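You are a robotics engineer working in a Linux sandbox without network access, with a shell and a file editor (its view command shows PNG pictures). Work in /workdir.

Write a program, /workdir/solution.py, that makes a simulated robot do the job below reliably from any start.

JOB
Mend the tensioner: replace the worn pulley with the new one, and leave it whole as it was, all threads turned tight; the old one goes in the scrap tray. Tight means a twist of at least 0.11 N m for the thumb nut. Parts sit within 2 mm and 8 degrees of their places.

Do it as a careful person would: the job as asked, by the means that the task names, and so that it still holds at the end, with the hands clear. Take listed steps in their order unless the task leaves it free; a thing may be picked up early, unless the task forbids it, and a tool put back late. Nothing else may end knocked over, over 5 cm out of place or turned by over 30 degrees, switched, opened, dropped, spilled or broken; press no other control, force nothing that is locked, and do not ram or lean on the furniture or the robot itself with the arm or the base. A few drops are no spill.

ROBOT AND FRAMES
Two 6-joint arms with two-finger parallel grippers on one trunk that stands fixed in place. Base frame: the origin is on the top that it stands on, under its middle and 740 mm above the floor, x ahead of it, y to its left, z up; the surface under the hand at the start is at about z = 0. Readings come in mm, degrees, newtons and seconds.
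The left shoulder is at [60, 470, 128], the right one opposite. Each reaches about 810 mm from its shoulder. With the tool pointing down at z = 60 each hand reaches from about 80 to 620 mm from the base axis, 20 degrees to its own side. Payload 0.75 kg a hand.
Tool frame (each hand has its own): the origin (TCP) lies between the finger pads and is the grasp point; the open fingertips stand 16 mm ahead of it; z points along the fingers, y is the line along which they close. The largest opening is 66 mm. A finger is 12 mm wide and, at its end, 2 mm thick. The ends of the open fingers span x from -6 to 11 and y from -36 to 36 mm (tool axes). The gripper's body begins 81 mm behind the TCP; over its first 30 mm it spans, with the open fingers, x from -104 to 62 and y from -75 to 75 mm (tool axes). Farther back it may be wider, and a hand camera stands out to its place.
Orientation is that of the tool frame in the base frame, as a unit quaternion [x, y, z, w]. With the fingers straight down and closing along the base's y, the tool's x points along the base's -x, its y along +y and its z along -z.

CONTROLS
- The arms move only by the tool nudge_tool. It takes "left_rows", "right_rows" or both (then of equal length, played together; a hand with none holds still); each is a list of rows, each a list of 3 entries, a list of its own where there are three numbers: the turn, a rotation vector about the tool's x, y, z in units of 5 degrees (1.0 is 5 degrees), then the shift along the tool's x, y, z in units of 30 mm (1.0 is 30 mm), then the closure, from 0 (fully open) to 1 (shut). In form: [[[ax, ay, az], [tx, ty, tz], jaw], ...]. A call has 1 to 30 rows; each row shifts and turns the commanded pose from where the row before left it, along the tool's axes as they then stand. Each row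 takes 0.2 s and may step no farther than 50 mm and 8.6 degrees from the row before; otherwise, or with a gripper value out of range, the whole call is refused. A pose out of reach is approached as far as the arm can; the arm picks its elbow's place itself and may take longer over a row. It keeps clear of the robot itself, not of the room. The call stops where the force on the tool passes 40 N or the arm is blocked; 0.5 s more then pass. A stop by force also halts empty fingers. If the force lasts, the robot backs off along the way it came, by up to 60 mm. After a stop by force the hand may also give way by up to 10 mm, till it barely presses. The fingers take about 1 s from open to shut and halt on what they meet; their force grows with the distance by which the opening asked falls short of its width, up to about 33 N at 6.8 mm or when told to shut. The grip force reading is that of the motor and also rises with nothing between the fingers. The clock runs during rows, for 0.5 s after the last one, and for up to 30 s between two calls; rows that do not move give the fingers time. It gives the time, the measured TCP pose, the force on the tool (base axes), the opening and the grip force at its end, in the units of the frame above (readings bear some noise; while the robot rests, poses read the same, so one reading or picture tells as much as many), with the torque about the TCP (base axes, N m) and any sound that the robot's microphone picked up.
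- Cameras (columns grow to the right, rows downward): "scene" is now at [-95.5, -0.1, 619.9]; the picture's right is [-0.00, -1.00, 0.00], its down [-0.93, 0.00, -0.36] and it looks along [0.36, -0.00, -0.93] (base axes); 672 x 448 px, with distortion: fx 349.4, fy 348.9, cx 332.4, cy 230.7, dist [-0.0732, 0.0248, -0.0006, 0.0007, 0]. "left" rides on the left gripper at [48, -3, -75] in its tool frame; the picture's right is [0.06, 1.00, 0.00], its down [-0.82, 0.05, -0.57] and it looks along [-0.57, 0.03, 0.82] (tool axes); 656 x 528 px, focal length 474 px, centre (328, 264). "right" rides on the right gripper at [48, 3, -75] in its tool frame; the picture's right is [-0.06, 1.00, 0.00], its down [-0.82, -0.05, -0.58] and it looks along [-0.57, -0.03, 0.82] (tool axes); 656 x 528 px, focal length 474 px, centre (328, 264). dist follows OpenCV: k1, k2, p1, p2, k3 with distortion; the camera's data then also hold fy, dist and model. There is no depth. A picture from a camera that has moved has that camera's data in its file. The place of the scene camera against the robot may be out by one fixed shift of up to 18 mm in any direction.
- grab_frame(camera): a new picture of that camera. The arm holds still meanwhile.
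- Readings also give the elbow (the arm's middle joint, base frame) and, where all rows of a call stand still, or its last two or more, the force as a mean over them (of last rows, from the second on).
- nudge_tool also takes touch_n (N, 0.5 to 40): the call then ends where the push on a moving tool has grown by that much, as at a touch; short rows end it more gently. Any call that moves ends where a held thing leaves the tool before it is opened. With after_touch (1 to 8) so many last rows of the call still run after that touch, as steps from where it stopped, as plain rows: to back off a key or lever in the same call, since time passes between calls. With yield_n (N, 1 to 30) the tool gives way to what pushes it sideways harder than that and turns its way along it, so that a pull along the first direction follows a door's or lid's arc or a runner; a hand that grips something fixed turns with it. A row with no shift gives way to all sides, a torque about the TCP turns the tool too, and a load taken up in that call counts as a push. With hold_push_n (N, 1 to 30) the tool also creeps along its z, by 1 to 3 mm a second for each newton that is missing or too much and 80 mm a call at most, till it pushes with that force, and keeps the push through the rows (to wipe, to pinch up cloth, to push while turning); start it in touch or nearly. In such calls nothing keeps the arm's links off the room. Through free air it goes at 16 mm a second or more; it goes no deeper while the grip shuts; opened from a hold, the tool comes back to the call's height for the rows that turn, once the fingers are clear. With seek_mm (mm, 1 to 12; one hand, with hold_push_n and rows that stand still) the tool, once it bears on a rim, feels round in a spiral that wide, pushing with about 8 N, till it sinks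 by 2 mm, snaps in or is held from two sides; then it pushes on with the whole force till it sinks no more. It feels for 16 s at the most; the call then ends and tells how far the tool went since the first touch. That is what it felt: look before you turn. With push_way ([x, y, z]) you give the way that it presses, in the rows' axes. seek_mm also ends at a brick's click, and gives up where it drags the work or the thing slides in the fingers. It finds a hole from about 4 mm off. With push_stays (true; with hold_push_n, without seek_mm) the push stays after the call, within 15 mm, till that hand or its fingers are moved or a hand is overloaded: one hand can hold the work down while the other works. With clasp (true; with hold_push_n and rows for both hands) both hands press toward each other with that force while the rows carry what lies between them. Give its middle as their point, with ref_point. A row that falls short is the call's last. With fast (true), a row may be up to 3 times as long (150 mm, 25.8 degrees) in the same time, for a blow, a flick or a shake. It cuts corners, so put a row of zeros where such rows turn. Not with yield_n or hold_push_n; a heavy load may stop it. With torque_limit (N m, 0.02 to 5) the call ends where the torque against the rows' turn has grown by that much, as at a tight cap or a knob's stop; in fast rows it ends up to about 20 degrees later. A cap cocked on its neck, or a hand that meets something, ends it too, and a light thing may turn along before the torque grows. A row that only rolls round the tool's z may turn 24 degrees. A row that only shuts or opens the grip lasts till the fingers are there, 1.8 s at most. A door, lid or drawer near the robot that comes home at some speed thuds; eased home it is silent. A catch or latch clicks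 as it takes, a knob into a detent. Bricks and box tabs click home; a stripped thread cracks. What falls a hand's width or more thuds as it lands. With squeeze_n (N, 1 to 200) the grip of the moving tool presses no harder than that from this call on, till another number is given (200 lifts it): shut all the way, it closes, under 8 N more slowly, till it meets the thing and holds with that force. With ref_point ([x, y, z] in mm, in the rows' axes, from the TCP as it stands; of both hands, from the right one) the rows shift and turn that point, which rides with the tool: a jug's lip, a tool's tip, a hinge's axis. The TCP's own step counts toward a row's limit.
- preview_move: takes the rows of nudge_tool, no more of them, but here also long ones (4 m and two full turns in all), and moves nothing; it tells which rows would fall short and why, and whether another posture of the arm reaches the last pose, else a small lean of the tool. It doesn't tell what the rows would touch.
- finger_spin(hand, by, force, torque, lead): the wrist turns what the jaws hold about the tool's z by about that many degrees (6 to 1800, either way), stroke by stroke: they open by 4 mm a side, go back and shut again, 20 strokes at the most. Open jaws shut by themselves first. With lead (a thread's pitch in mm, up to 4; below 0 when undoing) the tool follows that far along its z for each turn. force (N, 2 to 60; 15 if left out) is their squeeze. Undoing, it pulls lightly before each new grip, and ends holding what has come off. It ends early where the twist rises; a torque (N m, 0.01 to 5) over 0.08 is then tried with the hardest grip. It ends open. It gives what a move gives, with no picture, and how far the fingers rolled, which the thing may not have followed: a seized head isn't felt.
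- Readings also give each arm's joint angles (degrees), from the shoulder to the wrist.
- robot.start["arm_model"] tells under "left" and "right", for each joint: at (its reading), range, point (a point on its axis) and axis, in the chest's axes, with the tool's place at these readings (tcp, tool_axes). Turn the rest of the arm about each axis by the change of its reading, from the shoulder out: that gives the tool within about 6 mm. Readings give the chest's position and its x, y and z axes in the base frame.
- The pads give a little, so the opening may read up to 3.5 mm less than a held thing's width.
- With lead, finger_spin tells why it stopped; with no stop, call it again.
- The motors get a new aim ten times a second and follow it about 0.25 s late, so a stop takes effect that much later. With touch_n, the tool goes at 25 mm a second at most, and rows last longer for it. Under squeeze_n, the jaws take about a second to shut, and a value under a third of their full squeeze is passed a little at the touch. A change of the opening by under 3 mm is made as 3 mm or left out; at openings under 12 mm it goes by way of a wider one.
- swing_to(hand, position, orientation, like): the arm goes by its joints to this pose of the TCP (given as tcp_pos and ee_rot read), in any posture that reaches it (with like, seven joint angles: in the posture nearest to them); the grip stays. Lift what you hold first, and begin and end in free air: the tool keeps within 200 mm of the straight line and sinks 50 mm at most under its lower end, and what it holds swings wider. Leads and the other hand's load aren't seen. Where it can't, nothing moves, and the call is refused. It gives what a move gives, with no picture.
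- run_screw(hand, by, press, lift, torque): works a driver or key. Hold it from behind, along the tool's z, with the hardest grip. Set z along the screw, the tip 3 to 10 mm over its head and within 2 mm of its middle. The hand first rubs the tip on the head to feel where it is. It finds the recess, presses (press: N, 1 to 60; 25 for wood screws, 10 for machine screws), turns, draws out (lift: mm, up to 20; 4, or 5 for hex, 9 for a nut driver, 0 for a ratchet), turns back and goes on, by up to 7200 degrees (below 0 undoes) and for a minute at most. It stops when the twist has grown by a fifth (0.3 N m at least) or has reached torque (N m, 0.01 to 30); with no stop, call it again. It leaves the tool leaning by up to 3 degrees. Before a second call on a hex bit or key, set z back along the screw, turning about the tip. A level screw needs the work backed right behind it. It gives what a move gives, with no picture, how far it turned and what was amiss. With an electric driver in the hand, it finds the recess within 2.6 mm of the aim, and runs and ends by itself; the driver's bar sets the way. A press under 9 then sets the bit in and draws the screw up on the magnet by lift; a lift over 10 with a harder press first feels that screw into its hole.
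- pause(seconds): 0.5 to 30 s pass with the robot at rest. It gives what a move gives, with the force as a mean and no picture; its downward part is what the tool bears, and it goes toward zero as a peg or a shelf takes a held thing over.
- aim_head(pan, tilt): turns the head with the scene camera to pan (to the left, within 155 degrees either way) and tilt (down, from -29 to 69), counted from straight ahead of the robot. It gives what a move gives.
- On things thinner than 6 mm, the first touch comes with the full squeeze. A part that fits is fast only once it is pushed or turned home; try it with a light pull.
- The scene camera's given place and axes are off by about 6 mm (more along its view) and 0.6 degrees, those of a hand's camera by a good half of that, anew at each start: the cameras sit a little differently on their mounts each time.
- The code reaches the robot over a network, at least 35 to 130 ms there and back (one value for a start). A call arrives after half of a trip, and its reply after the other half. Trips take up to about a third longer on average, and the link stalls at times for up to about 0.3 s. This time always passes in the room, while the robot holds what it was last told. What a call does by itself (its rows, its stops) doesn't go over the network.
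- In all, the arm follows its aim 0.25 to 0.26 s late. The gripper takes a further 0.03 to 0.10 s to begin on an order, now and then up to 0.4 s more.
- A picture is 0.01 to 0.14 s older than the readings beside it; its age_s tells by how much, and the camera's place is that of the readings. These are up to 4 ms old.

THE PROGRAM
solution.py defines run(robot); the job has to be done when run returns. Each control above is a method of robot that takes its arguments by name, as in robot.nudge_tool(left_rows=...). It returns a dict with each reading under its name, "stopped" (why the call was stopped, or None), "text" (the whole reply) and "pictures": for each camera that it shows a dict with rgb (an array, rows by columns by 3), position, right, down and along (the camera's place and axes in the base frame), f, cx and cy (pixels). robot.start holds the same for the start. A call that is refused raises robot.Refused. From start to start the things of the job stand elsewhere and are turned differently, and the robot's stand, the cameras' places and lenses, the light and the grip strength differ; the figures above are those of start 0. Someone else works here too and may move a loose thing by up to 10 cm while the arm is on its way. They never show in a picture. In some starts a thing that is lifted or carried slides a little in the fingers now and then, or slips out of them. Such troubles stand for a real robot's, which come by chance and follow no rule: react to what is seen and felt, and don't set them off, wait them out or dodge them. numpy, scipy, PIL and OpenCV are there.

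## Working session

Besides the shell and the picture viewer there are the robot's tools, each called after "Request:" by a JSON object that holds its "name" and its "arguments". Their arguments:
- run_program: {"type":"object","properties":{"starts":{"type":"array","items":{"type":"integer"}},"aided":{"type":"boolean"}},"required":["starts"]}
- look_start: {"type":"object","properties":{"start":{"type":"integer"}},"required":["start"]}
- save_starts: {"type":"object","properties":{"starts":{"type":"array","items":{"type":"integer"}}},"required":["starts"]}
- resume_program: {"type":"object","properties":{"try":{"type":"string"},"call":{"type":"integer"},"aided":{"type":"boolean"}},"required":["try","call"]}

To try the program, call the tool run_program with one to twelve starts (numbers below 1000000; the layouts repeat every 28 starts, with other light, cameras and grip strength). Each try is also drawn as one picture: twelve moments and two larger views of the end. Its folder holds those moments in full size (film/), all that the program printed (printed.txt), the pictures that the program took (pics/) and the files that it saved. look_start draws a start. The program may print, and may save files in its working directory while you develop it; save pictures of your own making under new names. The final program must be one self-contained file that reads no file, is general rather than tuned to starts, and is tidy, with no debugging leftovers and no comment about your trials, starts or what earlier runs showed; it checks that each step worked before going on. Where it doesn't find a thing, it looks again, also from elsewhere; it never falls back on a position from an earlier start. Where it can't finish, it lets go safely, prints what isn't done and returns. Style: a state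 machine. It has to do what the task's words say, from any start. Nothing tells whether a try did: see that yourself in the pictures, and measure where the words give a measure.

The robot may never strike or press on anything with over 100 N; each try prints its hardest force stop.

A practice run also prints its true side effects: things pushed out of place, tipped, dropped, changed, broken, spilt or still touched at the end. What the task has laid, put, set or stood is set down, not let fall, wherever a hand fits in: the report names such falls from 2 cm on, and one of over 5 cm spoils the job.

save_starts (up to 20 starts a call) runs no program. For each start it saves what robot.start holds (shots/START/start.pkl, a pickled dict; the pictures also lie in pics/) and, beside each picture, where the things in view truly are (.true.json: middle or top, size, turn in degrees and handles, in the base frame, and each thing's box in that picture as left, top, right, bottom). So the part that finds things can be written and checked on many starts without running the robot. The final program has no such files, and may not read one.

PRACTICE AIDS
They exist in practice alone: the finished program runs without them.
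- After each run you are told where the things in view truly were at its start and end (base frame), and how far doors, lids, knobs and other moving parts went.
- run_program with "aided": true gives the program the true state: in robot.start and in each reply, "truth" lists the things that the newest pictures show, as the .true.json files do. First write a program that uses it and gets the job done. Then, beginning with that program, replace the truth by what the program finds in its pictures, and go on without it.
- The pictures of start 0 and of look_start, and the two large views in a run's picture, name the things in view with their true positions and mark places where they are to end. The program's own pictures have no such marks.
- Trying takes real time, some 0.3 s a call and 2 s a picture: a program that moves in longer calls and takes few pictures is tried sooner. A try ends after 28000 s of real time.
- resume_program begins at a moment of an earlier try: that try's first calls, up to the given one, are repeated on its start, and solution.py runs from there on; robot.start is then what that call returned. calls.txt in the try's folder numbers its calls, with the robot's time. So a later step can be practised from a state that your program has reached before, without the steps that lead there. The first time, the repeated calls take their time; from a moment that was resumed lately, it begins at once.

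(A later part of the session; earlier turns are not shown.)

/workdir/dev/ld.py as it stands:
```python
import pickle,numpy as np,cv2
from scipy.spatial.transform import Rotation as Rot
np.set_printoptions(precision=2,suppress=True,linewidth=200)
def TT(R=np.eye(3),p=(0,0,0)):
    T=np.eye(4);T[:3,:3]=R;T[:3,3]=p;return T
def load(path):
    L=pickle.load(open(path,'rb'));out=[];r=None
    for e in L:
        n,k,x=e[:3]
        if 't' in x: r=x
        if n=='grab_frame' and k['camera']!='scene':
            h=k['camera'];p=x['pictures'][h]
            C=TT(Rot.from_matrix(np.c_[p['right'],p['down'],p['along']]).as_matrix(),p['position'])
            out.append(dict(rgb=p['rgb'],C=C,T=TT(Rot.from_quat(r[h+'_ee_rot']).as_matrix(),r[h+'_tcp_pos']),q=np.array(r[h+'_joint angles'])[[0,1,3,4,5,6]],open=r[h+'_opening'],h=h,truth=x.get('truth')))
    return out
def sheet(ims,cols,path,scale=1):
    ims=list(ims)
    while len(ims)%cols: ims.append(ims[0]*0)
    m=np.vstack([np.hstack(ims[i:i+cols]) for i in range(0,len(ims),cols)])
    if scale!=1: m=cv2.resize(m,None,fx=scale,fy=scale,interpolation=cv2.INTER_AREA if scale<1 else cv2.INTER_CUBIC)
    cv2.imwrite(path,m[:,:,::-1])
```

```bash
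cd /workdir/dev; cat src/g_job.py; cat build.sh fault.py dbg.py sub.py
```

```text
# ---------------------------------------------------------------- the job

THREAD = 6.0        # a thumb nut is free after this many turns, of 1 mm each
STROKE = 310.0      # the wrist's roll for one grip of a nut
TIGHT = 0.11        # N m that make a nut tight; twice that is aimed for
SEATED = 1.7        # a part counts as home within this height
SQUEEZE = 18.0      # N
PATIENCE = 8        # troubles that are put up with for any one part


class State(Enum):
    SURVEY = auto()
    CHOOSE = auto()
    UNSCREW = auto()
    TAKE_OFF = auto()
    SET_ASIDE = auto()
    SCRAP = auto()
    PICK_UP = auto()
    MOUNT = auto()
    SCREW_DOWN = auto()
    TIGHTEN = auto()
    INSPECT = auto()
    RECOVER = auto()
    SEARCH = auto()
    GIVE_UP = auto()
    DONE = auto()


class Job(Workbench):
    """The state machine: each state is the method of its name and returns the next state."""

    def __init__(self, robot):
        super().__init__(robot)
        self.arm, self.part, self.missing = self.left, None, None
        self.troubles = Counter()

    def run(self, state=State.SURVEY):
        while state is not State.DONE:
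            try:
                state = getattr(self, state.name.lower())()
            except Trouble as trouble:
                print(f"{state.name}: {trouble}")
                if isinstance(trouble, Missing):
                    self.missing = trouble.body
                self.troubles[self.part] += 1
                state = State.RECOVER if self.troubles[self.part] <= PATIENCE else State.GIVE_UP

    def open_tasks(self):
        """What is left to do, in order: each part with the state that brings it to its place."""
        self.assembly()
        stack = [self.cover, self.plate, *self.nuts]
        tasks = [(part, State.SET_ASIDE) for part in stack[::-1]
                 if self.worn.mounted and (part is self.arm.held or part.place[2] > 15)]
        if not self.scrapped():
            tasks.append((self.worn, State.SCRAP))
        for part in (self.spare, *stack):
            seated = part.tight if part.shape is NUT else part.rise < SEATED
            if self.worn.mounted or not (part.mounted and seated):
                tasks.append((part, State.MOUNT))
        return tasks

    def scrapped(self):
        worn = self.worn
        inside = slab(50, 35)(apply(inverse(self.tray.frame), worn.place)) < 0 and tilt(worn.frame) < 15
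        return inside and not (worn.mounted or worn.dropped or worn is self.arm.held)

    def farthest(self, arm):
        """The longest reach that the part in hand asks of that arm."""
        goal = self.tray.frame if self.part is self.worn else self.seat(self.part)
        return max(arm.distance_to(self.part.place), arm.distance_to(goal[:3, 3]))

    def engage(self, arm):
        """Makes this the working arm, with the other one out of its way."""
        self.rest(self.right if arm is self.left else self.left)
        self.arm = arm
        arm.relax()
        if not arm.calibrated:
            self.calibrate(arm)

    # ---- states

    def survey(self):
        for arm in self.arms:
            arm.relax()
        self.map_table()
        self.spare.frame = self.board.frame @ shift(z=17)
        return State.CHOOSE

    def choose(self):
        tasks = self.open_tasks()
        if not tasks:
            return State.INSPECT
        self.part, goal = tasks[0]
        if self.arm.held:
            return goal
        self.engage(min(self.arms, key=lambda arm: self.farthest(arm) - 25 * (arm is self.arm)))
        if not self.part.mounted:
            return State.PICK_UP
        if self.part.shape is NUT and goal is State.MOUNT:
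            return State.SCREW_DOWN
        return State.UNSCREW if self.part.threaded else State.TAKE_OFF

    def unscrew(self):
        arm, nut = self.arm, self.part
        self.come_to_nut(-STROKE / 2)
        idle = 0
        while idle < 3:
            before = nut.rise
            self.grip_nut(SQUEEZE if before > 0.5 and not idle else 200)
            arm.spin(-STROKE)
            nut.tight = False
            nut.rise = min(before + STROKE / 360, THREAD)
            last = before > THREAD - 0.4
            self.release_nut(0 if last else -STROKE / 2)
            if last and nut.rise > THREAD - 0.6:
                nut.threaded = False
                return State.TAKE_OFF
            if last:
                break
            idle = idle + 1 if nut.rise < before + 0.3 else 0
        nut.threaded = nut.rise < THREAD - 1.5
        raise Trouble(f"the {nut.name} does not rise")

    def take_off(self):
        arm, part = self.arm, self.part
        self.grasp(lambda: self.gauge_part(self.sight(arm)))
        start = part.rise
        arm.move(shift(z=7) @ arm.frame, pace=5, free=False)
        if self.height_over_seat() < start + 1.5 and arm.force[2] > -11:
            arm.move(shift(z=7) @ arm.frame, pace=5, free=False)
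        self.sight(arm)
        if self.height_over_seat() < start + 1.5:
            self.let_go(mounted=True)
            part.threaded = part.shape is NUT
            raise Trouble(f"the {part.name} does not come off")
        arm.move(self.hand_at_seat(STUD_TOP + 10 - part.seat[2, 3]), pace=7, free=False)
        if part.place[2] < STUD_TOP + 2:
            raise Trouble(f"the {part.name} sticks on its stud")
        return State.CHOOSE

    def set_aside(self):
        arm, part = self.arm, self.part
        places, costs = self.free_places(arm, part)
        place = places[self.best_hand(arm, part, [place @ inverse(arm.grip) for place in places], costs)]
        self.travel(arm, shift(z=22) @ place @ inverse(arm.grip))
        self.view_from(arm)
        self.set_down(place)
        return State.CHOOSE

    def scrap(self):
        arm, part, tray = self.arm, self.part, self.tray
        turned = bearing(inverse(arm.grip)[:, 1])
        yaws = range(0, 360, 15)
        places = [upright((0, 0, 4), yaw - turned) for yaw in yaws]
        place = places[self.best_hand(arm, part, [tray.frame @ place @ inverse(arm.grip) for place in places],
                                      [2.5 * heading(yaw)[1] ** 2 for yaw in yaws])]
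        self.travel(arm, self.above(tray.frame @ place @ inverse(arm.grip)))
        self.locate(self.view_from(arm), tray)
        arm.move(shift(z=36) @ tray.frame @ place @ inverse(arm.grip))
        self.locate(self.view_from(arm), tray)
        self.set_down(tray.frame @ place, press=-1.5)
        return State.CHOOSE

    def pick_up(self):
        arm, part = self.arm, self.part
        self.grasp(lambda: self.locate(arm.view(), part))
        arm.move(shift(z=14) @ arm.frame, pace=7, free=False)
        self.view_from(arm)
        return State.CHOOSE

    def mount(self):
        arm, part = self.arm, self.part
        top, bottom = STUD_TOP - part.seat[2, 3], THREAD if part.shape is NUT else 0
        yaws, part.yaw = range(0, 360, part.shape.period or 15), 0
        hands = [self.seat(part, bottom) @ upright((0, 0, 0), yaw) @ inverse(arm.grip) for yaw in yaws]
        part.yaw = yaws[self.best_hand(arm, part, hands)]
        self.travel(arm, self.hand_at_seat(top + 16))
        for attempt in range(7):
            self.sight(arm)
            if not arm.sure or tilt(self.hand_at_seat(top)) > 20 + abs(self.pitch()):
                self.troubles[part] += 1
                return State.SET_ASIDE if self.troubles[part] <= PATIENCE else State.GIVE_UP
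            arm.move(self.hand_at_seat(top + 5), pace=6)
            aside = shift(*0.6 * (attempt > 2) * heading(90 * attempt))
            for miss in (0.45, 0.55, 0.65):
                self.sight(arm)
                tolerance = [miss, miss, 2.5, 2, 2, 0.8 if part is self.plate else 5]
                if not arm.align(aside @ self.hand_at_seat(top), tolerance, drop=3.5):
                    break
            gap = self.height_over_seat() - top
            arm.touch_down(gap + 2.4, gap)
            self.sight(arm)
            if arm.sure and self.on_stud():
                break
            arm.move(shift(z=10) @ arm.frame, pace=5, free=False)
        else:
            raise Trouble(f"the {part.name} does not go over its stud")
        if self.height_over_seat() > bottom + 1:
            arm.move(self.hand_at_seat(bottom + 0.5), pace=5, free=False)
            arm.touch_down(5, 1)
        self.let_go(mounted=True)
        if part.shape is not NUT:
            arm.move(self.above(arm.frame), pace=14)
        self.gauge_part(self.sight(arm), top)
        if part.rise > bottom + SEATED:
            raise Trouble(f"the {part.name} stands {part.rise - bottom:.1f} mm too high")
        return State.CHOOSE

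    def screw_down(self):
        arm, nut = self.arm, self.part
        self.come_to_nut(STROKE / 2)
        idle = 0
        while nut.rise > 1.1:
            before = nut.rise
            angle = min(STROKE, (before - 0.8) * 360)
            self.grip_nut(10)
            if before > THREAD - 0.6:
                arm.touch_down(2)
            arm.spin(angle, torque_limit=2 * TIGHT)
            nut.rise, stiff = before - angle / 360, arm.torque > TIGHT
            self.release_nut(STROKE / 2)
            nut.threaded = nut.rise < THREAD - 0.6
            if stiff and nut.rise < SEATED + 0.5:
                break
            idle = idle + 1 if nut.rise > before - 0.2 else 0
            if idle > 3:
                raise Trouble(f"the {nut.name} does not run down")
        return State.TIGHTEN

    def tighten(self):
        arm, nut = self.arm, self.part
        last = 0
        for _ in range(8):
            snug = last > TIGHT
            self.grip_nut(200, ahead=2 * snug)
            twist = arm.wring(2 * TIGHT, 100) if snug else arm.wring(TIGHT, STROKE)
            self.release_nut(STROKE / 2)
            nut.tight = nut.rise < SEATED and (twist > 2 * TIGHT or min(twist, last) > 1.4 * TIGHT)
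            if nut.tight:
                print(f"The {nut.name} is tight at {twist:.2f} N m.")
                return State.CHOOSE
            last = twist
        raise Trouble(f"the {nut.name} does not get tight")

    def inspect(self):
        """Makes sure that the worn pulley still lies in the tray, and takes the hands away."""
        self.part = self.worn
        self.engage(min(self.arms, key=lambda arm: self.farthest(arm) - 100 * (arm is self.arm)))
        self.arm.widen(Arm.WIDEST)
        self.hover_over(self.worn.place)
        view = self.arm.view()
        self.locate(view, self.tray)
        self.locate(view, self.worn)
        if self.open_tasks():
            return State.CHOOSE
        for arm in self.arms:
            self.rest(arm)
        print("The tensioner is mended.")
        return State.DONE

    def recover(self):
        """Brings the hand into free air, and finds out whether it still holds its part."""
        arm = self.arm
        arm.relax()
        if arm.held and arm.opening < 0.7 * arm.held.shape.width:
            arm.held, self.missing = None, arm.held
            self.missing.dropped = True
        if arm.held and self.on_stud():
            self.let_go(mounted=True)
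        if not arm.held and arm.jaw == 1:
            arm.set_jaws(arm.opening + 14)
        arm.move(self.above(arm.frame), pace=14)
        if self.scene is None:
            return State.SURVEY
        return State.SEARCH if self.missing else State.CHOOSE

    def search(self):
        if self.missing in self.parts:
            self.part = self.missing
            self.part.mounted = False
            if not any(self.spot_part(spot) for spot in self.likely_spots()):
                self.troubles[self.part] += 2
                raise Missing(self.part)
        else:
            self.map_table()
        self.missing = None
        return State.CHOOSE

    def give_up(self):
        """Puts down what is held, takes the hands away and tells what is left to do."""
        for step in (self.recover, lambda: self.arm.held and self.set_aside(), self.lay_down,
                     lambda: self.rest(self.left), lambda: self.rest(self.right)):
            try:
                step()
            except Trouble as trouble:
                print(f"GIVE_UP: {trouble}")
        if self.scene is None:
            print("Not done: the whole job.")
        else:
            left = [f"{goal.name.lower()} the {part.name}"
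                    for part, goal in self.open_tasks() if goal is not State.SET_ASIDE]
            print("Not done:", ", ".join(left) or "the last check")
        return State.DONE

    # ---- steps that the states share

    def hand_at_seat(self, rise):
        return self.seat(self.part, rise) @ inverse(self.arm.grip)

    def height_over_seat(self):
        return self.part.place[2] - self.part.seat[2, 3]

    def on_stud(self):
        part = self.part
        found = inverse(self.seat(part)) @ part.frame
        askew = part is self.plate and abs(wrap(bearing(found[:, 0]), 180)) > 3
        return part.place[2] < STUD_TOP - 1.7 and tilt(found) < 10 and length(found[:2, 3]) < 1.8 and not askew

    def likely_spots(self):
        """Where to look for a lost part: where it last was, then wherever the scene camera shows something."""
        last = self.part.place
        yield last
        self.map_table()
        strays = [spot for spot in self.scene.strays(self.others(self.part)) if self.overhang(spot[None]) < 45]
        spots = [*strays, self.board.place, self.tray.place, *apply(self.base.frame, [(-50, 0, 0), (50, 0, 0)])]
        yield from sorted(spots, key=lambda spot: length(spot[:2] - last[:2]))[:7]

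    def spot_part(self, spot):
        """Looks at the spot from several sides; tells whether two views show the part."""
        self.engage(min(self.arms, key=lambda arm: arm.distance_to(spot) - 60 * (arm is self.arm)))
        arm, part, views = self.arm, self.part, []
        arm.widen(Arm.WIDEST)
        by_stud = length(spot[:2] - self.seat(part)[:2, 3]) < 30
        for turned in (0, 70, -70, -130, 130):
            yaw = arm.bearing_to(spot) + turned
            hand = downward(arm.within_reach(np.r_[spot[:2], 125] - 40 * heading(yaw)), yaw)
            if len(views) == 3 or self.crowding(hand, part) > 2 or not arm.reaches(hand):
                continue
            self.travel(arm, hand)
            view = self.sight(arm) if by_stud else arm.view()
            for other in views:
                span = STUD_TOP - part.seat[2, 3]
                mounted = by_stud and self.gauge(other, part, span) and self.gauge(view, part, 1)
                if mounted or self.detect(view, other, part, spot):
                    part.mounted = mounted or self.on_stud()
                    part.rise = max(self.height_over_seat(), 0) * part.mounted
                    return True
            views.append(view)
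        return False

    def gauge_part(self, view, span=2):
        if not self.gauge(view, self.part, span):
            raise Missing(self.part)

    def pitch(self):
        """How far the hand has to lean for a very long or very short reach with this part."""
        excess = max(self.farthest(self.arm) - FARTHEST, 0) or min(self.arm.distance_to(self.part.place) - NEAREST, 0)
        return np.degrees(np.arcsin(np.clip(excess / 216, -0.4, 0.55)))

    def grips(self):
        """The hand poses, in the part's axes, in which it can be held."""
        shape = self.part.shape
        step = {0: 15, 60: 30, 180: 180}[shape.period]
        height, ahead = (3.5, 2.0) if shape is NUT else (1.0, 3.7)
        lean = pose(turn([0, -self.pitch(), 0])) @ shift(x=-ahead)
        return [downward((0, 0, height), yaw) @ lean for yaw in range(0, 360, step)]

    def grasp(self, look):
        """Takes hold of the part, looking at it anew at each stage of the way down."""
        arm, part = self.arm, self.part
        arm.widen(part.shape.width + 16)
        if not part.mounted:
            self.hover_over(part.place)
            look()
        for _ in range(4):
            grips = self.grips()
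            grip = grips[self.best_hand(arm, part, [part.frame @ grip for grip in grips])]
            hover = max(STUD_TOP + 10 - part.place[2] if part.mounted else 0, 20)
            planned = part.frame
            if length((arm.frame - planned)[:2, 3]) < 40 and not part.mounted:
                arm.move(shift(z=hover) @ part.frame @ grip)
            else:
                self.travel(arm, shift(z=hover) @ part.frame @ grip)
            look()
            if length(twist_between(planned, part.frame)) < 4:
                break
        arm.align(shift(z=hover) @ part.frame @ grip, [2, 2, 8, 3, 3, 6])
        arm.move(shift(z=2) @ part.frame @ grip, pace=8)
        look()
        if part.shape is NUT or part.shape is COVER and part.mounted:
            arm.align(part.frame @ grip, [1.3, 1.3, 1.5 if part.shape is NUT else 0.6, 1.5, 1.5, 5])
        else:
            arm.align(part.frame @ grip, [1.2, 1.2, 3, 1.5, 1.5, 2.5], drop=2)
            gap = (arm.frame - part.frame @ grip)[2, 3] + 1
            arm.touch_down(gap + 1, gap)
        arm.set_jaws(0)
        if not -3.5 < arm.opening - part.shape.width < 1.5:
            arm.set_jaws(part.shape.width + 16)
            raise Trouble(f"the fingers missed the {part.name}")
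        part.mounted = False
        arm.held, arm.grip = part, inverse(arm.frame) @ part.frame
        arm.grip[1, 3] = 0

    def hover_over(self, place):
        arm = self.arm
        ahead = arm.bearing_to(place)
        hands = [downward((*place[:2], max(CARRY - 15, place[2] + 50)), ahead + turned)
                 @ pose(turn([0, -self.pitch(), 0])) @ shift(x=15) for turned in range(-150, 151, 30)]
        self.travel(arm, hands[self.best_hand(arm, self.part, hands)])

    def let_go(self, mounted=False):
        arm, part = self.arm, self.part
        arm.held = None
        part.mounted, part.rise = mounted, max(self.height_over_seat(), 0) if mounted else 0
        arm.set_jaws(min(part.shape.width + 16, 63))

    def set_down(self, place, press=8.0):
        """Lowers the hand until it rests, by at most press beyond the place; lets go and looks at the part."""
        arm, part = self.arm, self.part
        hand = place @ inverse(arm.grip)
        proud = max(place[2, 3] - apply(hand, [(-1.5, 0, 0), (9, 0, 0)])[:, 2].min(), 0)
        arm.move(shift(z=proud + 3.5) @ hand, pace=8, free=False)
        arm.touch_down((arm.frame - hand)[2, 3] - proud + press, 1)
        if abs((arm.frame - hand)[2, 3] - proud) > 7:
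            raise Trouble(f"the {part.name} does not come to rest")
        self.let_go()
        part.frame = upright((*part.place[:2], place[2, 3]), bearing(part.frame[:, 0]))
        part.dropped = False
        arm.move(shift(z=40) @ arm.frame, pace=16)
        self.locate(arm.view(), part)

    def lay_down(self):
        """Lowers a part that is still held onto whatever is under it."""
        if self.arm.held:
            self.arm.touch_down(self.arm.frame[2, 3])
            self.let_go()

    def hand_on_nut(self, roll, lift=0):
        place = self.seat(self.part)[:3, 3]
        return downward(place + [0, 0, 4.5 + lift], self.arm.bearing_to(place) + roll)

    def come_to_nut(self, roll):
        arm = self.arm
        arm.widen(38)
        if length((arm.frame - self.hand_on_nut(roll))[:3, 3]) > 4 or tilt(arm.frame) > 4:
            for _ in range(4):
                self.travel(arm, self.hand_on_nut(roll, 22))
                self.gauge_part(self.sight(arm), THREAD)
                if length((arm.frame - self.hand_on_nut(roll))[:2, 3]) < 4:
                    break
            arm.move(self.hand_on_nut(roll), pace=8, free=False)
        else:
            arm.spin(arm.roll(arm.frame) - roll)
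        self.gauge_part(self.sight(arm))

    def grip_nut(self, force, ahead=0):
        """Grips the nut on the wrist's axis, or ahead of it, where the pads hold better."""
        arm = self.arm
        arm.align(self.hand_on_nut(arm.roll(arm.frame), -ahead / 2) @ shift(x=-ahead), [1, 1, 2, 1.5, 1.5, 10])
        arm.set_jaws(0, force)
        if abs(arm.opening - 20.5) > 2:
            arm.set_jaws(38)
            raise Trouble(f"the fingers missed the {self.part.name}")

    def release_nut(self, roll):
        """Opens, rolls back for the next stroke and measures the nut's height."""
        arm = self.arm
        if arm.opening < 17:
            raise Trouble(f"the fingers slid off the {self.part.name}")
        arm.set_jaws(34)
        arm.spin(arm.roll(arm.frame) - roll)
        self.gauge_part(self.sight(arm))


def run(robot):
    Job(robot).run()
#!/bin/sh
# usage: build.sh [experiment.py ...]   (dev build)  |  build.sh final
cd /workdir/dev
if [ "$1" = final ]; then cat src/*.py > ../solution.py; else cat src/*.py "$@" dbg.py > ../solution.py; fi
python3 -m py_compile ../solution.py


# ---- fault injection (dev builds only): lets parts fall during a carry
FAULT=dict(plan=None,count=0,armed=None)
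_travel=Workbench.travel
def travel(self,arm,target):
    if FAULT['plan'] is None:
        rng=np.random.default_rng(int(abs(sum(arm.robot.start['left_tcp_pos'])+sum(arm.robot.start['right_tcp_pos']))*10))
        FAULT['plan']={int(k):rng.uniform(.1,.95) for k in rng.choice(10,2,replace=False)}
    if arm.held:
        FAULT['armed']=FAULT['plan'].get(FAULT['count']);FAULT['count']+=1
    return _travel(self,arm,target)
Workbench.travel=travel
_send=Arm.send
def send(self,aims,**k):
    f,FAULT['armed']=FAULT['armed'],None
    if f is None: return _send(self,aims,**k)
    n=max(1,int(f*len(aims)));rows=self.rows(aims[:n+2]);j=1-min((self.opening+9)/66,1)
    for r in rows[-2:]: r[2]=j
    rows=rows+[[[0,0,0],[0,0,0],j]]*2+[[[0,0,0],[0,0,0],1]]*2
    for i in range(0,len(rows),30): self.call('nudge_tool',**{self.side+'_rows':rows[i:i+30]})
    print('FAULT',self.held.name,self.frame[:3,3].round())
    self.relax();raise Trouble('the held thing left the tool')
Arm.send=send

# ---- debug hooks (dev builds only)
import pickle,time,traceback
np.set_printoptions(precision=2,suppress=True,linewidth=200)
DBG=dict(n=0,log=[],t=0,truth=None,pics=0)
LOGF=open('log.txt','w');_print=print
def P(*a): _print(f"[{DBG['t']:.0f}s c{DBG['n']} p{DBG['pics']}]",*a,file=LOGF,flush=True)
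def print(*a,**k): P('!!',*a);_print(f"[{DBG['t']:.0f}s c{DBG['n']}]",*a)
_call=Arm.call
def call(self,control,**k):
    q0=self.joints.copy()
    x=_call(self,control,**k);DBG['n']+=1;DBG['t']=x.get('t',DBG['t'])
    if x.get('truth'): DBG['truth']=x['truth']
    if control=='grab_frame': DBG['pics']+=1
    DBG['log'].append(dict(c=control,side=self.side,k={a:b for a,b in k.items() if 'rows' not in a},q0=q0,q=self.joints.copy(),aim=None if self.aim is None else self.aim.copy(),x={a:b for a,b in x.items() if a not in('pictures','text')},frame=self.frame.copy(),n=DBG['n']))
    extra={a:b for a,b in x.items() if not a.startswith(('left','right','chest','head','taken','stops so')) and a not in('t','text','pictures','truth','every row is in reach') and b is not None}
    if extra and control!='preview_move': P(control,self.side,{a:b for a,b in k.items() if 'rows' not in a},{a:b for a,b in extra.items() if not a.startswith('stopped in')},'F',self.force,'open',self.opening)
    return x
Arm.call=call
VIEWS=[]
_view=Arm.view
def view(self,*a,**k):
    flush();v=_view(self,*a,**k);v.meta=dict(i=DBG['pics'],side=self.side,opening=self.opening,q=self.joints.copy(),prior=self.frame.copy(),truth=DBG['truth'],n=DBG['n']);v.seen={};DBG['view']=v;return v
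Arm.view=view
_support=View.support
def support(self,body,others=()):
    r=_support(self,body,others)
    if hasattr(self,'seen'):
        i,u,n,t=self.find_edges(body,others,3);p=self.project(apply(body.frame,body.shape.points[i]))
        self.seen[body.name]=dict(rel=inverse(self.frame)@body.frame,sup=r,pts=p,ok=(abs(((p-u)*n).sum(1))<1.3)&(t>.2))
    return r
View.support=support
def flush():
    v=DBG.pop('view',None)
    if v is not None: VIEWS.append(dict(v.meta,mount=v.mount,frame=v.frame,seen=v.seen))
def sup(v): return ' '.join(f"{k[:6]}:{s['sup'][0]:.2f}/{s['sup'][1]}" for k,s in v.seen.items() if s['sup'][1])
_trim=Arm.trim
def trim(self,tw,tol):
    P('  trim',tw);return _trim(self,tw,tol)
Arm.trim=trim
def hook(cls,name,after=None,before=None):
    f=getattr(cls,name)
    def g(self,*a,**k):
        b=before(self,*a,**k) if before else None
        try: r=f(self,*a,**k)
        except Trouble as e:
            if after and 'view' in DBG: P('  FAIL',name,e,sup(DBG['view']))
            raise
        if after: after(self,r,b,*a,**k)
        return r
    setattr(cls,name,g)
hook(Workbench,'sight',lambda s,v,b,arm,*a,**k:P('  sight',twist_between(b,inverse(s.base.frame)@arm.frame),sup(v),*(('held',twist_between(s.seat(arm.held,0),arm.held.frame),'grip',arm.grip[:3,3],round(tilt(arm.grip),1),'F',arm.force) if arm.held else ())),lambda s,arm,*a,**k:inverse(s.base.frame)@arm.frame)
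hook(Workbench,'view_from',lambda s,v,b,arm:arm.held and v.support(arm.held))
hook(Workbench,'gauge',lambda s,r,b,v,p,*a:P('  gauge',p.name,r,f'rise {p.rise:.2f} yaw {p.yaw:.1f}',np.array(v.seen[p.name]['sup'])))
hook(Workbench,'locate',lambda s,r,b,v,p,*a,**k:P('  locate',p.name,p.place,twist_between(b,p.frame),sup(v)),lambda s,v,p,*a,**k:p.frame)
hook(Workbench,'detect',lambda s,r,b,v,w,p,spot:P('  detect',p.name,spot,r,p.place,round(tilt(p.frame)),np.array(v.support(p))))
hook(Arm,'set_jaws',lambda s,r,b,*a:P('  jaws',a,s.opening,s.force))
hook(Arm,'touch_down',lambda s,r,b,*a:P('  touch',r,f'{b:.1f}->{s.frame[2,3]:.1f}',s.force),lambda s,*a:s.frame[2,3])
hook(Arm,'spin',lambda s,r,b,*a,**k:s.jaw==1 and P('  spin',a,k,r,f'rolled {b-s.roll(s.frame):.1f} tq {s.torque:.2f} open {s.opening}',s.force),lambda s,*a,**k:s.roll(s.frame))
SNAP={}
def snapshot(j):
    bodies=[j.base,j.board,j.tray,*j.parts];ix=lambda b:None if b is None else bodies.index(b)
    return pickle.dumps(dict(b=[{k:v for k,v in vars(b).items() if k!='shape'} for b in bodies],a=[dict({k:v for k,v in vars(a).items() if k not in('robot','chain','calibration','slack','held')},held=ix(a.held),cal=(a.calibration.state,a.calibration.covariance),sl=a.slack.drift,ch=vars(a.chain)) for a in j.arms],arm=j.arms.index(j.arm),part=ix(j.part),missing=ix(j.missing)))
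def enter(name):
    def f(j):
        P('STATE',name,j.part and j.part.name,j.arm.side) if name!='choose' else None
        SNAP[DBG['n']]=(name,snapshot(j))
    return f
for st in State:
    if st is not State.DONE: hook(Job,st.name.lower(),None,enter(st.name.lower()))
_run=run
def resumed(robot):
    import base64,zlib
    R=pickle.loads(zlib.decompress(base64.b64decode(RESUME)));S=pickle.loads(R['snap']);now=robot.start
    class Fake:
        start=R['start'];Refused=robot.Refused
        def __getattr__(s,k): return getattr(robot,k)
    j=Job(Fake());bodies=[j.base,j.board,j.tray,*j.parts];at=lambda i:None if i is None else bodies[i]
    for b,d in zip(bodies,S['b']): vars(b).update(d)
    for a,d in zip(j.arms,S['a']):
        a.calibration.state,a.calibration.covariance=d.pop('cal');a.slack.drift=d.pop('sl');d.pop('ch');d['held']=at(d['held']);vars(a).update(d)
    j.arm,j.part,j.missing=j.arms[S['arm']],at(S['part']),at(S['missing'])
    j.chart(Overview(R['scene']));DBG['n']=R['n'];DBG['start']=R['start']
    j.run(State[R['state'].upper()])
hook(Workbench,'chart',None,lambda s,sc:DBG.update(scene=sc.picture))
def run(robot):
    DBG['start']=dict(robot.start,pictures={k:{a:b for a,b in v.items() if a!='rgb'} for k,v in robot.start.get('pictures',{}).items()})
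    try: resumed(robot) if 'RESUME' in globals() else _run(robot)
    except Exception as e: traceback.print_exc(file=LOGF);print('CRASH',repr(e))
    flush();pickle.dump(dict(log=DBG['log'],views=VIEWS,snap=SNAP,start=DBG['start'],scene=DBG.get('scene')),open('dbg.pkl','wb'))
    print('END')
def sub(f,a,b):
    s=open(f).read();assert s.count(a)==1,(f,a,s.count(a));open(f,'w').write(s.replace(a,b))
def between(f,a,b,new):
    s=open(f).read();i=s.index(a);j=s.index(b,i+1) if b else len(s);open(f,'w').write(s[:i]+new+s[j:])
G,B,C,D,A,W,J=['/workdir/dev/src/'+n for n in('a_geom.py','b_shapes.py','c_view.py','d_scene.py','e_arm.py','f_work.py','g_job.py')]
```

```bash
cd /workdir/dev; cat gz.py; ls ../runs | tr '\n' ' '; python3 gz.py '02[1-6]*' | tail -70 | cut -c1-220
```

```text
import sys;sys.path.insert(0,'/workdir/dev')
from vlib import *
import glob,collections
R=collections.defaultdict(list);EV=[]
for f in sorted(glob.glob(f'/workdir/runs/{sys.argv[1]}*/')):
    D=pickle.load(open(f+'dbg.pkl','rb'));keys=sorted(D['snap']);seq=[]
    for v in D['views']:
        k=max(k for k in keys if k<v['n']);name,s=D['snap'][k];S=pickle.loads(s)
        if S['part'] is None: continue
        nm=S['b'][S['part']]['name'];w={'bear':20,'side':24,'new ':54,'worn':54}.get(nm[:4],21.5)
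        if nm in v['seen'] and w-4<v['opening']<w+1.5 and name in('pick_up','take_off','mount','set_aside','scrap'):
            g=v['seen'][nm]['rel'][:3,3]
            if name in('pick_up','take_off'): R[name,nm[-5:]].append(round(float(g[2]),1));seq=[]
            elif seq and length(g-seq[-1])>1.2: EV.append((f[-12:-1],name,nm[-5:],v['n'],(g-seq[-1]).round(1).tolist()))
            seq.append(g)
for k,v in R.items(): print(k,len(v),np.percentile(v,[0,10,50,90,100]).round(1))
for e in EV: print(*e)
003_start0 004_start0 005_start3 006_start10 006_start15 006_start2 006_start22 006_start25 006_start33 006_start6 006_start7 007_start4 008_start4 009_start0 010_start0 011_start0 012_start0 013_start0 013_start3 014_start3 015_start0 015_start25 015_start7 016_start0 016_start25 016_start7 017_start0 018_start0 018_start25 018_start3 018_start7 019_start0 019_start12 019_start25 019_start7 020_start0 020_start12 020_start25 020_start7 021_start0 021_start12 021_start17 021_start25 021_start5 021_start7 022_start0 023_start1 023_start11 023_start13 023_start14 023_start16 023_start18 023_start19 023_start20 023_start21 023_start23 023_start8 023_start9 024_start1 024_start10 024_start11 024_start15 024_start19 024_start2 024_start22 024_start24 024_start3 024_start4 024_start6 024_start9 025_start26 025_start27 025_start28 025_start29 025_start30 025_start31 025_start32 025_start34 025_start35 025_start36 025_start37 025_start38 026_start27 026_start35 026_start36 026_start38 026_start39 026_start40 026_start41 026_start42 026_start43 026_start44 026_start45 026_start46 021_start25 scrap ulley 241 [7.7, 1.1, -7.7]
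021_start25 mount ulley 275 [3.9, -0.0, 5.2]
021_start25 mount ulley 277 [-3.9, 0.0, -5.1]
/021_start5 scrap ulley 251 [-10.0, -1.2, -8.4]
/021_start5 scrap ulley 253 [5.5, 1.2, 3.1]
/021_start5 scrap ulley 394 [-8.3, -0.1, 8.6]
/021_start7 scrap ulley 237 [-11.7, 1.9, -7.4]
/021_start7 scrap ulley 239 [0.4, -3.3, -0.5]
/021_start7 mount b nut 524 [-2.5, 1.1, 4.2]
/021_start7 mount b nut 535 [-1.4, 3.0, -0.5]
/023_start1 scrap ulley 255 [0.4, -1.0, 4.3]
/023_start1 scrap ulley 257 [2.6, 0.9, -4.9]
/023_start1 scrap ulley 268 [-2.9, -1.1, 5.0]
/023_start1 scrap ulley 270 [3.0, 1.0, -5.1]
023_start13 scrap ulley 262 [3.9, 0.2, -3.1]
023_start14 scrap ulley 251 [-3.7, -0.3, 4.7]
023_start14 scrap ulley 253 [6.8, 0.4, -6.5]
023_start14 mount cover 318 [-4.2, -0.2, 3.7]
023_start14 mount cover 320 [2.5, 0.2, 3.3]
023_start14 mount cover 330 [1.4, -0.0, -7.0]
023_start16 scrap ulley 256 [-8.5, -1.0, -9.0]
023_start16 scrap ulley 258 [6.3, -6.9, -0.5]
023_start18 scrap ulley 242 [-0.8, -0.2, -3.7]
023_start18 scrap ulley 244 [-11.2, 1.8, -2.4]
023_start18 mount cover 311 [4.2, -0.2, -4.3]
023_start18 set_aside cover 314 [-8.0, 0.3, 9.6]
023_start19 scrap ulley 252 [-0.2, 0.1, -7.7]
023_start20 scrap ulley 262 [-6.9, 0.0, -10.7]
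023_start20 scrap ulley 264 [8.0, -0.0, 2.5]
023_start20 mount ulley 290 [3.5, 0.1, 5.5]
023_start20 mount ulley 292 [-3.5, -0.0, -5.4]
023_start21 scrap ulley 240 [4.0, 0.4, -3.4]
023_start23 set_aside b nut 164 [2.8, 1.8, -4.1]
023_start23 scrap ulley 245 [-11.1, 1.6, -8.0]
023_start23 scrap ulley 247 [12.2, -1.5, 0.4]
/023_start8 scrap ulley 257 [-11.2, -0.7, -5.9]
/023_start8 scrap ulley 259 [10.2, 0.7, 1.2]
/023_start9 scrap ulley 253 [-0.5, -0.0, -5.5]
/023_start9 scrap ulley 255 [-2.1, -0.3, 4.3]
024_start10 scrap ulley 248 [-1.1, -0.1, 1.7]
024_start11 set_aside plate 209 [-0.0, 0.0, 2.9]
024_start11 scrap ulley 263 [-0.8, 0.0, 1.3]
/024_start2 scrap ulley 272 [-0.7, -0.0, 1.1]
024_start24 scrap ulley 269 [-0.9, -0.0, 1.1]
/024_start4 scrap ulley 257 [-0.6, -0.0, 1.1]
025_start26 scrap ulley 267 [-1.2, 0.0, 1.5]
025_start28 scrap ulley 244 [-0.7, 0.1, 1.2]
025_start30 mount b nut 635 [1.5, -0.0, -0.1]
025_start32 scrap ulley 268 [-1.0, -0.1, 1.7]
025_start32 scrap ulley 270 [0.8, -0.1, -1.2]
025_start32 mount cover 382 [2.5, -0.1, -4.5]
025_start32 mount b nut 513 [-3.6, 0.5, 5.3]
026_start36 mount plate 385 [-0.0, 0.0, 1.5]
026_start36 mount b nut 495 [-1.6, 0.1, -0.4]
026_start36 mount b nut 503 [5.4, 0.3, -4.2]
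026_start36 mount b nut 505 [-4.0, -0.3, 4.5]
026_start38 set_aside plate 198 [-0.0, -0.0, 3.7]
026_start39 scrap ulley 292 [-1.0, -0.1, 1.6]
026_start39 mount plate 393 [0.1, 0.0, 2.3]
026_start40 scrap ulley 260 [-0.9, -0.0, 1.8]
026_start41 scrap ulley 267 [-1.1, -0.1, 1.8]
026_start41 scrap ulley 269 [0.9, -0.0, -1.1]
026_start42 mount cover 365 [0.3, -0.3, -1.4]
026_start42 mount cover 367 [-0.2, 0.3, 1.4]
026_start43 mount b nut 408 [0.4, 0.0, 2.4]
026_start44 set_aside plate 227 [0.4, -0.0, 1.7]
026_start44 scrap ulley 290 [-1.0, -0.1, 1.6]
026_start44 scrap ulley 292 [1.0, -0.0, -1.4]
026_start46 scrap ulley 263 [-1.2, -0.1, 1.9]
026_start46 scrap ulley 265 [0.9, 0.1, -1.4]
```

```bash
cd /workdir/dev; cat vlib.py | head -60; cat mock.py | head -70; for d in ../runs/024* ../runs/025* ../runs/023*; do echo -n "$(basename $d): "; grep -E "STATE (set_aside|scrap|mount)" $d/log.txt | awk '{printf "%s ", substr($NF,1,1)}'; echo; done
```

```text
import glob,os
for f in sorted(glob.glob(os.path.dirname(os.path.abspath(__file__))+'/src/*.py')): exec(compile(open(f).read(),f,'exec'))
from ld import load,sheet
def pic(v): return dict(rgb=v['rgb'],f=473.8,cx=328.,cy=264.)
NOM={'left':pose(turn(np.degrees([-0.49,-0.4611,1.4597])),[48.3,-3.9,-90.5]),'right':pose(turn(np.degrees([-0.4687,-0.4977,1.5747])),[47.4,2.8,-90.1])}
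def draw(view,bodies,others=(),s=1,crop=None,txt=''):
    im=(255*(view.rgb/255)**.75).astype(np.uint8);im=cv2.resize(im,None,fx=s,fy=s,interpolation=cv2.INTER_CUBIC)
    for b in bodies:
        i,u,n,t=view.find_edges(b,[*bodies,*others],3);p=view.project(apply(b.frame,b.shape.points[i]))
        ok=(abs(((p-u)*n).sum(1))<1.3)&(t>.2)
        for x,o in zip(p,ok): cv2.circle(im,tuple(((x+.5)*s*16-8).round().astype(int).tolist()),20,(0,255,0) if o else (255,0,255),-1,cv2.LINE_AA,4)
    if crop: im=im[crop[2]*s:crop[3]*s,crop[0]*s:crop[1]*s].copy()
    return cv2.putText(im,txt,(5,im.shape[0]-8),0,.7,(255,255,0),2)
def calib(S):
    K=NOM[S[0]['h']];out=[]
    for v in S:
        w=View(pic(v),np.eye(4),K);b=Body('f',finger_shape(v['open']),np.eye(4))
        w.frame=inverse(w.search([b],10,lifts=np.arange(-9,10,1.5),step=1));w.fit([b],{w:[3,3,3,.3,.3,.3]});out.append(np.r_[twist_between(np.eye(4),w.frame),w.support(b)])
    out=np.array(out);return nudged(np.eye(4),np.median(out,0)[:6])@K,out
import pickle
def views(r):
    import show
    d=show.rundir(r);F=show.pics(d);out={}
    for v in pickle.load(open(d+'/dbg.pkl','rb'))['views']: v['file']=F[v['i']-1];out[v['i']]=v
    return out
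def mk(v,frame=None):
    return View(dict(rgb=cv2.imread(v['file'])[:,:,::-1],f=473.8,cx=328.,cy=264.),v['frame'] if frame is None else frame,v['mount'],v['opening'])
def job_at(r,n):
    import show
    D=pickle.load(open(show.rundir(r)+'/dbg.pkl','rb'));S=pickle.loads(D['snap'][max(k for k in D['snap'] if k<=n)][1])
    class Fake:
        start=D['start'];Refused=KeyError
        def preview_move(s,**k): return dict(text='')
    j=Job(Fake());bodies=[j.base,j.board,j.tray,*j.parts];at=lambda i:None if i is None else bodies[i]
    for b,d in zip(bodies,S['b']): vars(b).update(d)
    for a,d in zip(j.arms,S['a']):
        a.calibration.state,a.calibration.covariance=d.pop('cal');a.slack.drift=d.pop('sl');d.pop('ch');d['held']=at(d['held']);vars(a).update(d)
    j.arm,j.part,j.missing=j.arms[S['arm']],at(S['part']),at(S['missing']);j.chart(Overview(D['scene']));return j
#!/usr/bin/env python3
# mock.py [start] [failure rate]: runs solution.py against an ideal arm with stubbed hand vision, to catch typos
import sys,os,pickle,numpy as np
os.makedirs('/tmp/mock',exist_ok=True);os.chdir('/tmp/mock')
G={};exec(compile(open('/workdir/solution.py').read(),'/workdir/solution.py','exec'),G);globals().update({k:v for k,v in G.items() if k not in('print','__name__')})
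st=pickle.load(open(f'/workdir/shots/{sys.argv[1] if len(sys.argv)>1 else 0}/start.pkl','rb'));J=[];rate=float(sys.argv[2]) if len(sys.argv)>2 else 0;rng=np.random.default_rng()
init=Job.__init__
def ini(s,r): init(s,r);J.append(s)
Job.__init__=ini
def sup(s,b,o=()):
    if not hasattr(s,'bad'): s.bad={}
    r=(0. if s.bad.setdefault(b.name,rng.random()<rate) else 1.,400)
    if hasattr(s,'seen'): s.seen[b.name]=dict(sup=r)
    return r
View.support=sup;View.search=lambda s,*a,**k:np.eye(4);View.fit=lambda s,b,loose,*a,**k:{m:np.full(6,.1) for m in loose}
class R:
    class Refused(Exception): pass
    start=st
    def __init__(s):
        s.ch={k:Chain(st,k) for k in('left','right')};s.q={k:np.array(st[k+'_joint angles'])[JOINTS] for k in s.ch};s.aim=dict(s.q);s.jaw=dict(left=0,right=0);s.t=0;s.tq=0;s.lost=False
    def go(s,k,T):
        a=s.aim[k]=s.ch[k].solve(T@TIP,s.aim[k]);S=Slack();q=s.q[k];old=q
        for _ in range(2): q=np.clip(old,a-(S.aim(q,1)-q),a-(S.aim(q,-1)-q))
        if sys._getframe(2) and any(f.name=='touch_down' for f in __import__('traceback').extract_stack()):
            j=J[0];p=j.arm.held
            if not p or p.place[2]<3 or (p is j.worn and p.place[2]<6) or abs(p.place[2]-p.seat[2,3]-6*(p.shape is NUT))<1: q=old
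        s.q[k]=q
    def reply(s,stopped=None):
        s.t+=1;r=dict(t=s.t,stopped=stopped,text='',pictures=st['pictures'])
        for k,q in s.q.items():
            T=s.ch[k].tool(q);r.update({k+'_tcp_pos':T[:3,3],k+'_ee_rot':Rotation.from_matrix(T[:3,:3]).as_quat(),k+'_joint angles':np.insert(q,2,0),k+'_force':[0,0,0],k+'_moment':[0,0,s.tq],k+'_opening':66*(1-s.jaw[k]) if s.jaw[k]<1 or s.lost else J[0].part.shape.width-.7})
        return r
    def nudge_tool(s,**a):
        for k in s.q:
            T=s.ch[k].tool(s.aim[k]);rows=a.get(k+'_rows',[]);assert len(rows)<=30
            for r,t,j in rows:
                assert length(t)*30<=50 and (length(r)*5<=8.6 or (length(r[:2])+length(t)==0 and abs(r[2])*5<=24)) and 0<=j<=1
                T=T@pose(turn(5*np.array(r)),30*np.array(t));s.jaw[k]=j
                if length(r)+length(t)>1e-9: s.go(k,T)
                s.tq=min(max(s.tq+.1*r[2],0),.25) if j==1 and J[0].part.rise<.7 and not J[0].arm.held else 0
                s.lost=j==1 and (s.lost or rng.random()<rate/20)
        return s.reply('torque' if s.tq>a.get('torque_limit',9) else None)
    def swing_to(s,hand,position,orientation,like): s.go(hand,pose(Rotation.from_quat(orientation).as_matrix(),position));return s.reply()
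    def __getattr__(s,k): return lambda **a:s.reply()
r=R();run(r);print('calls',r.t,'left to do',[(p.name,s.name) for p,s in J[0].open_tasks()])
024_start1: l l l l r l l l l l 
024_start10: r r r r r l r r r r 
024_start11: r l l l r l 
024_start15: r l l l r l l l l r 
024_start19: l l l l r l l l l l 
024_start2: l l l l r l l l l l 
024_start22: l l l l l l l l l l 
024_start24: l l l l r l l l l l 
024_start3: l l l l r l l l l l l 
024_start4: l l l l r l l l l l l l 
024_start6: l l l l l l l l l l 
024_start9: l l l l r l l l l l 
025_start26: l l l l r l l l l 
025_start27: l l l 
025_start28: l l l l l l l l l l l 
025_start29: l 
025_start30: l l l l r l l l l l l 
025_start31: l 
025_start32: l l l l r l l l l l l 
025_start34: l l l l r l l l l l l 
025_start35: l l l l l 
025_start36: l l l l r l l l l 
025_start37: l l l l r l l l l l l 
025_start38: r r r r r 
023_start1: l l l l r r l l 
023_start11: 
023_start13: r l l l r l l l l r 
023_start14: r l r l r l l r l r 
023_start16: l l l l r l l l l l 
023_start18: l l l l r l l l l l l l 
023_start19: l l l l r l l 
023_start20: l l l l r l l l l l 
023_start21: r r r r r l r r r r r 
023_start23: l l l l r l l 
023_start8: l l l l r l l 
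023_start9: l l l l r l l 
```

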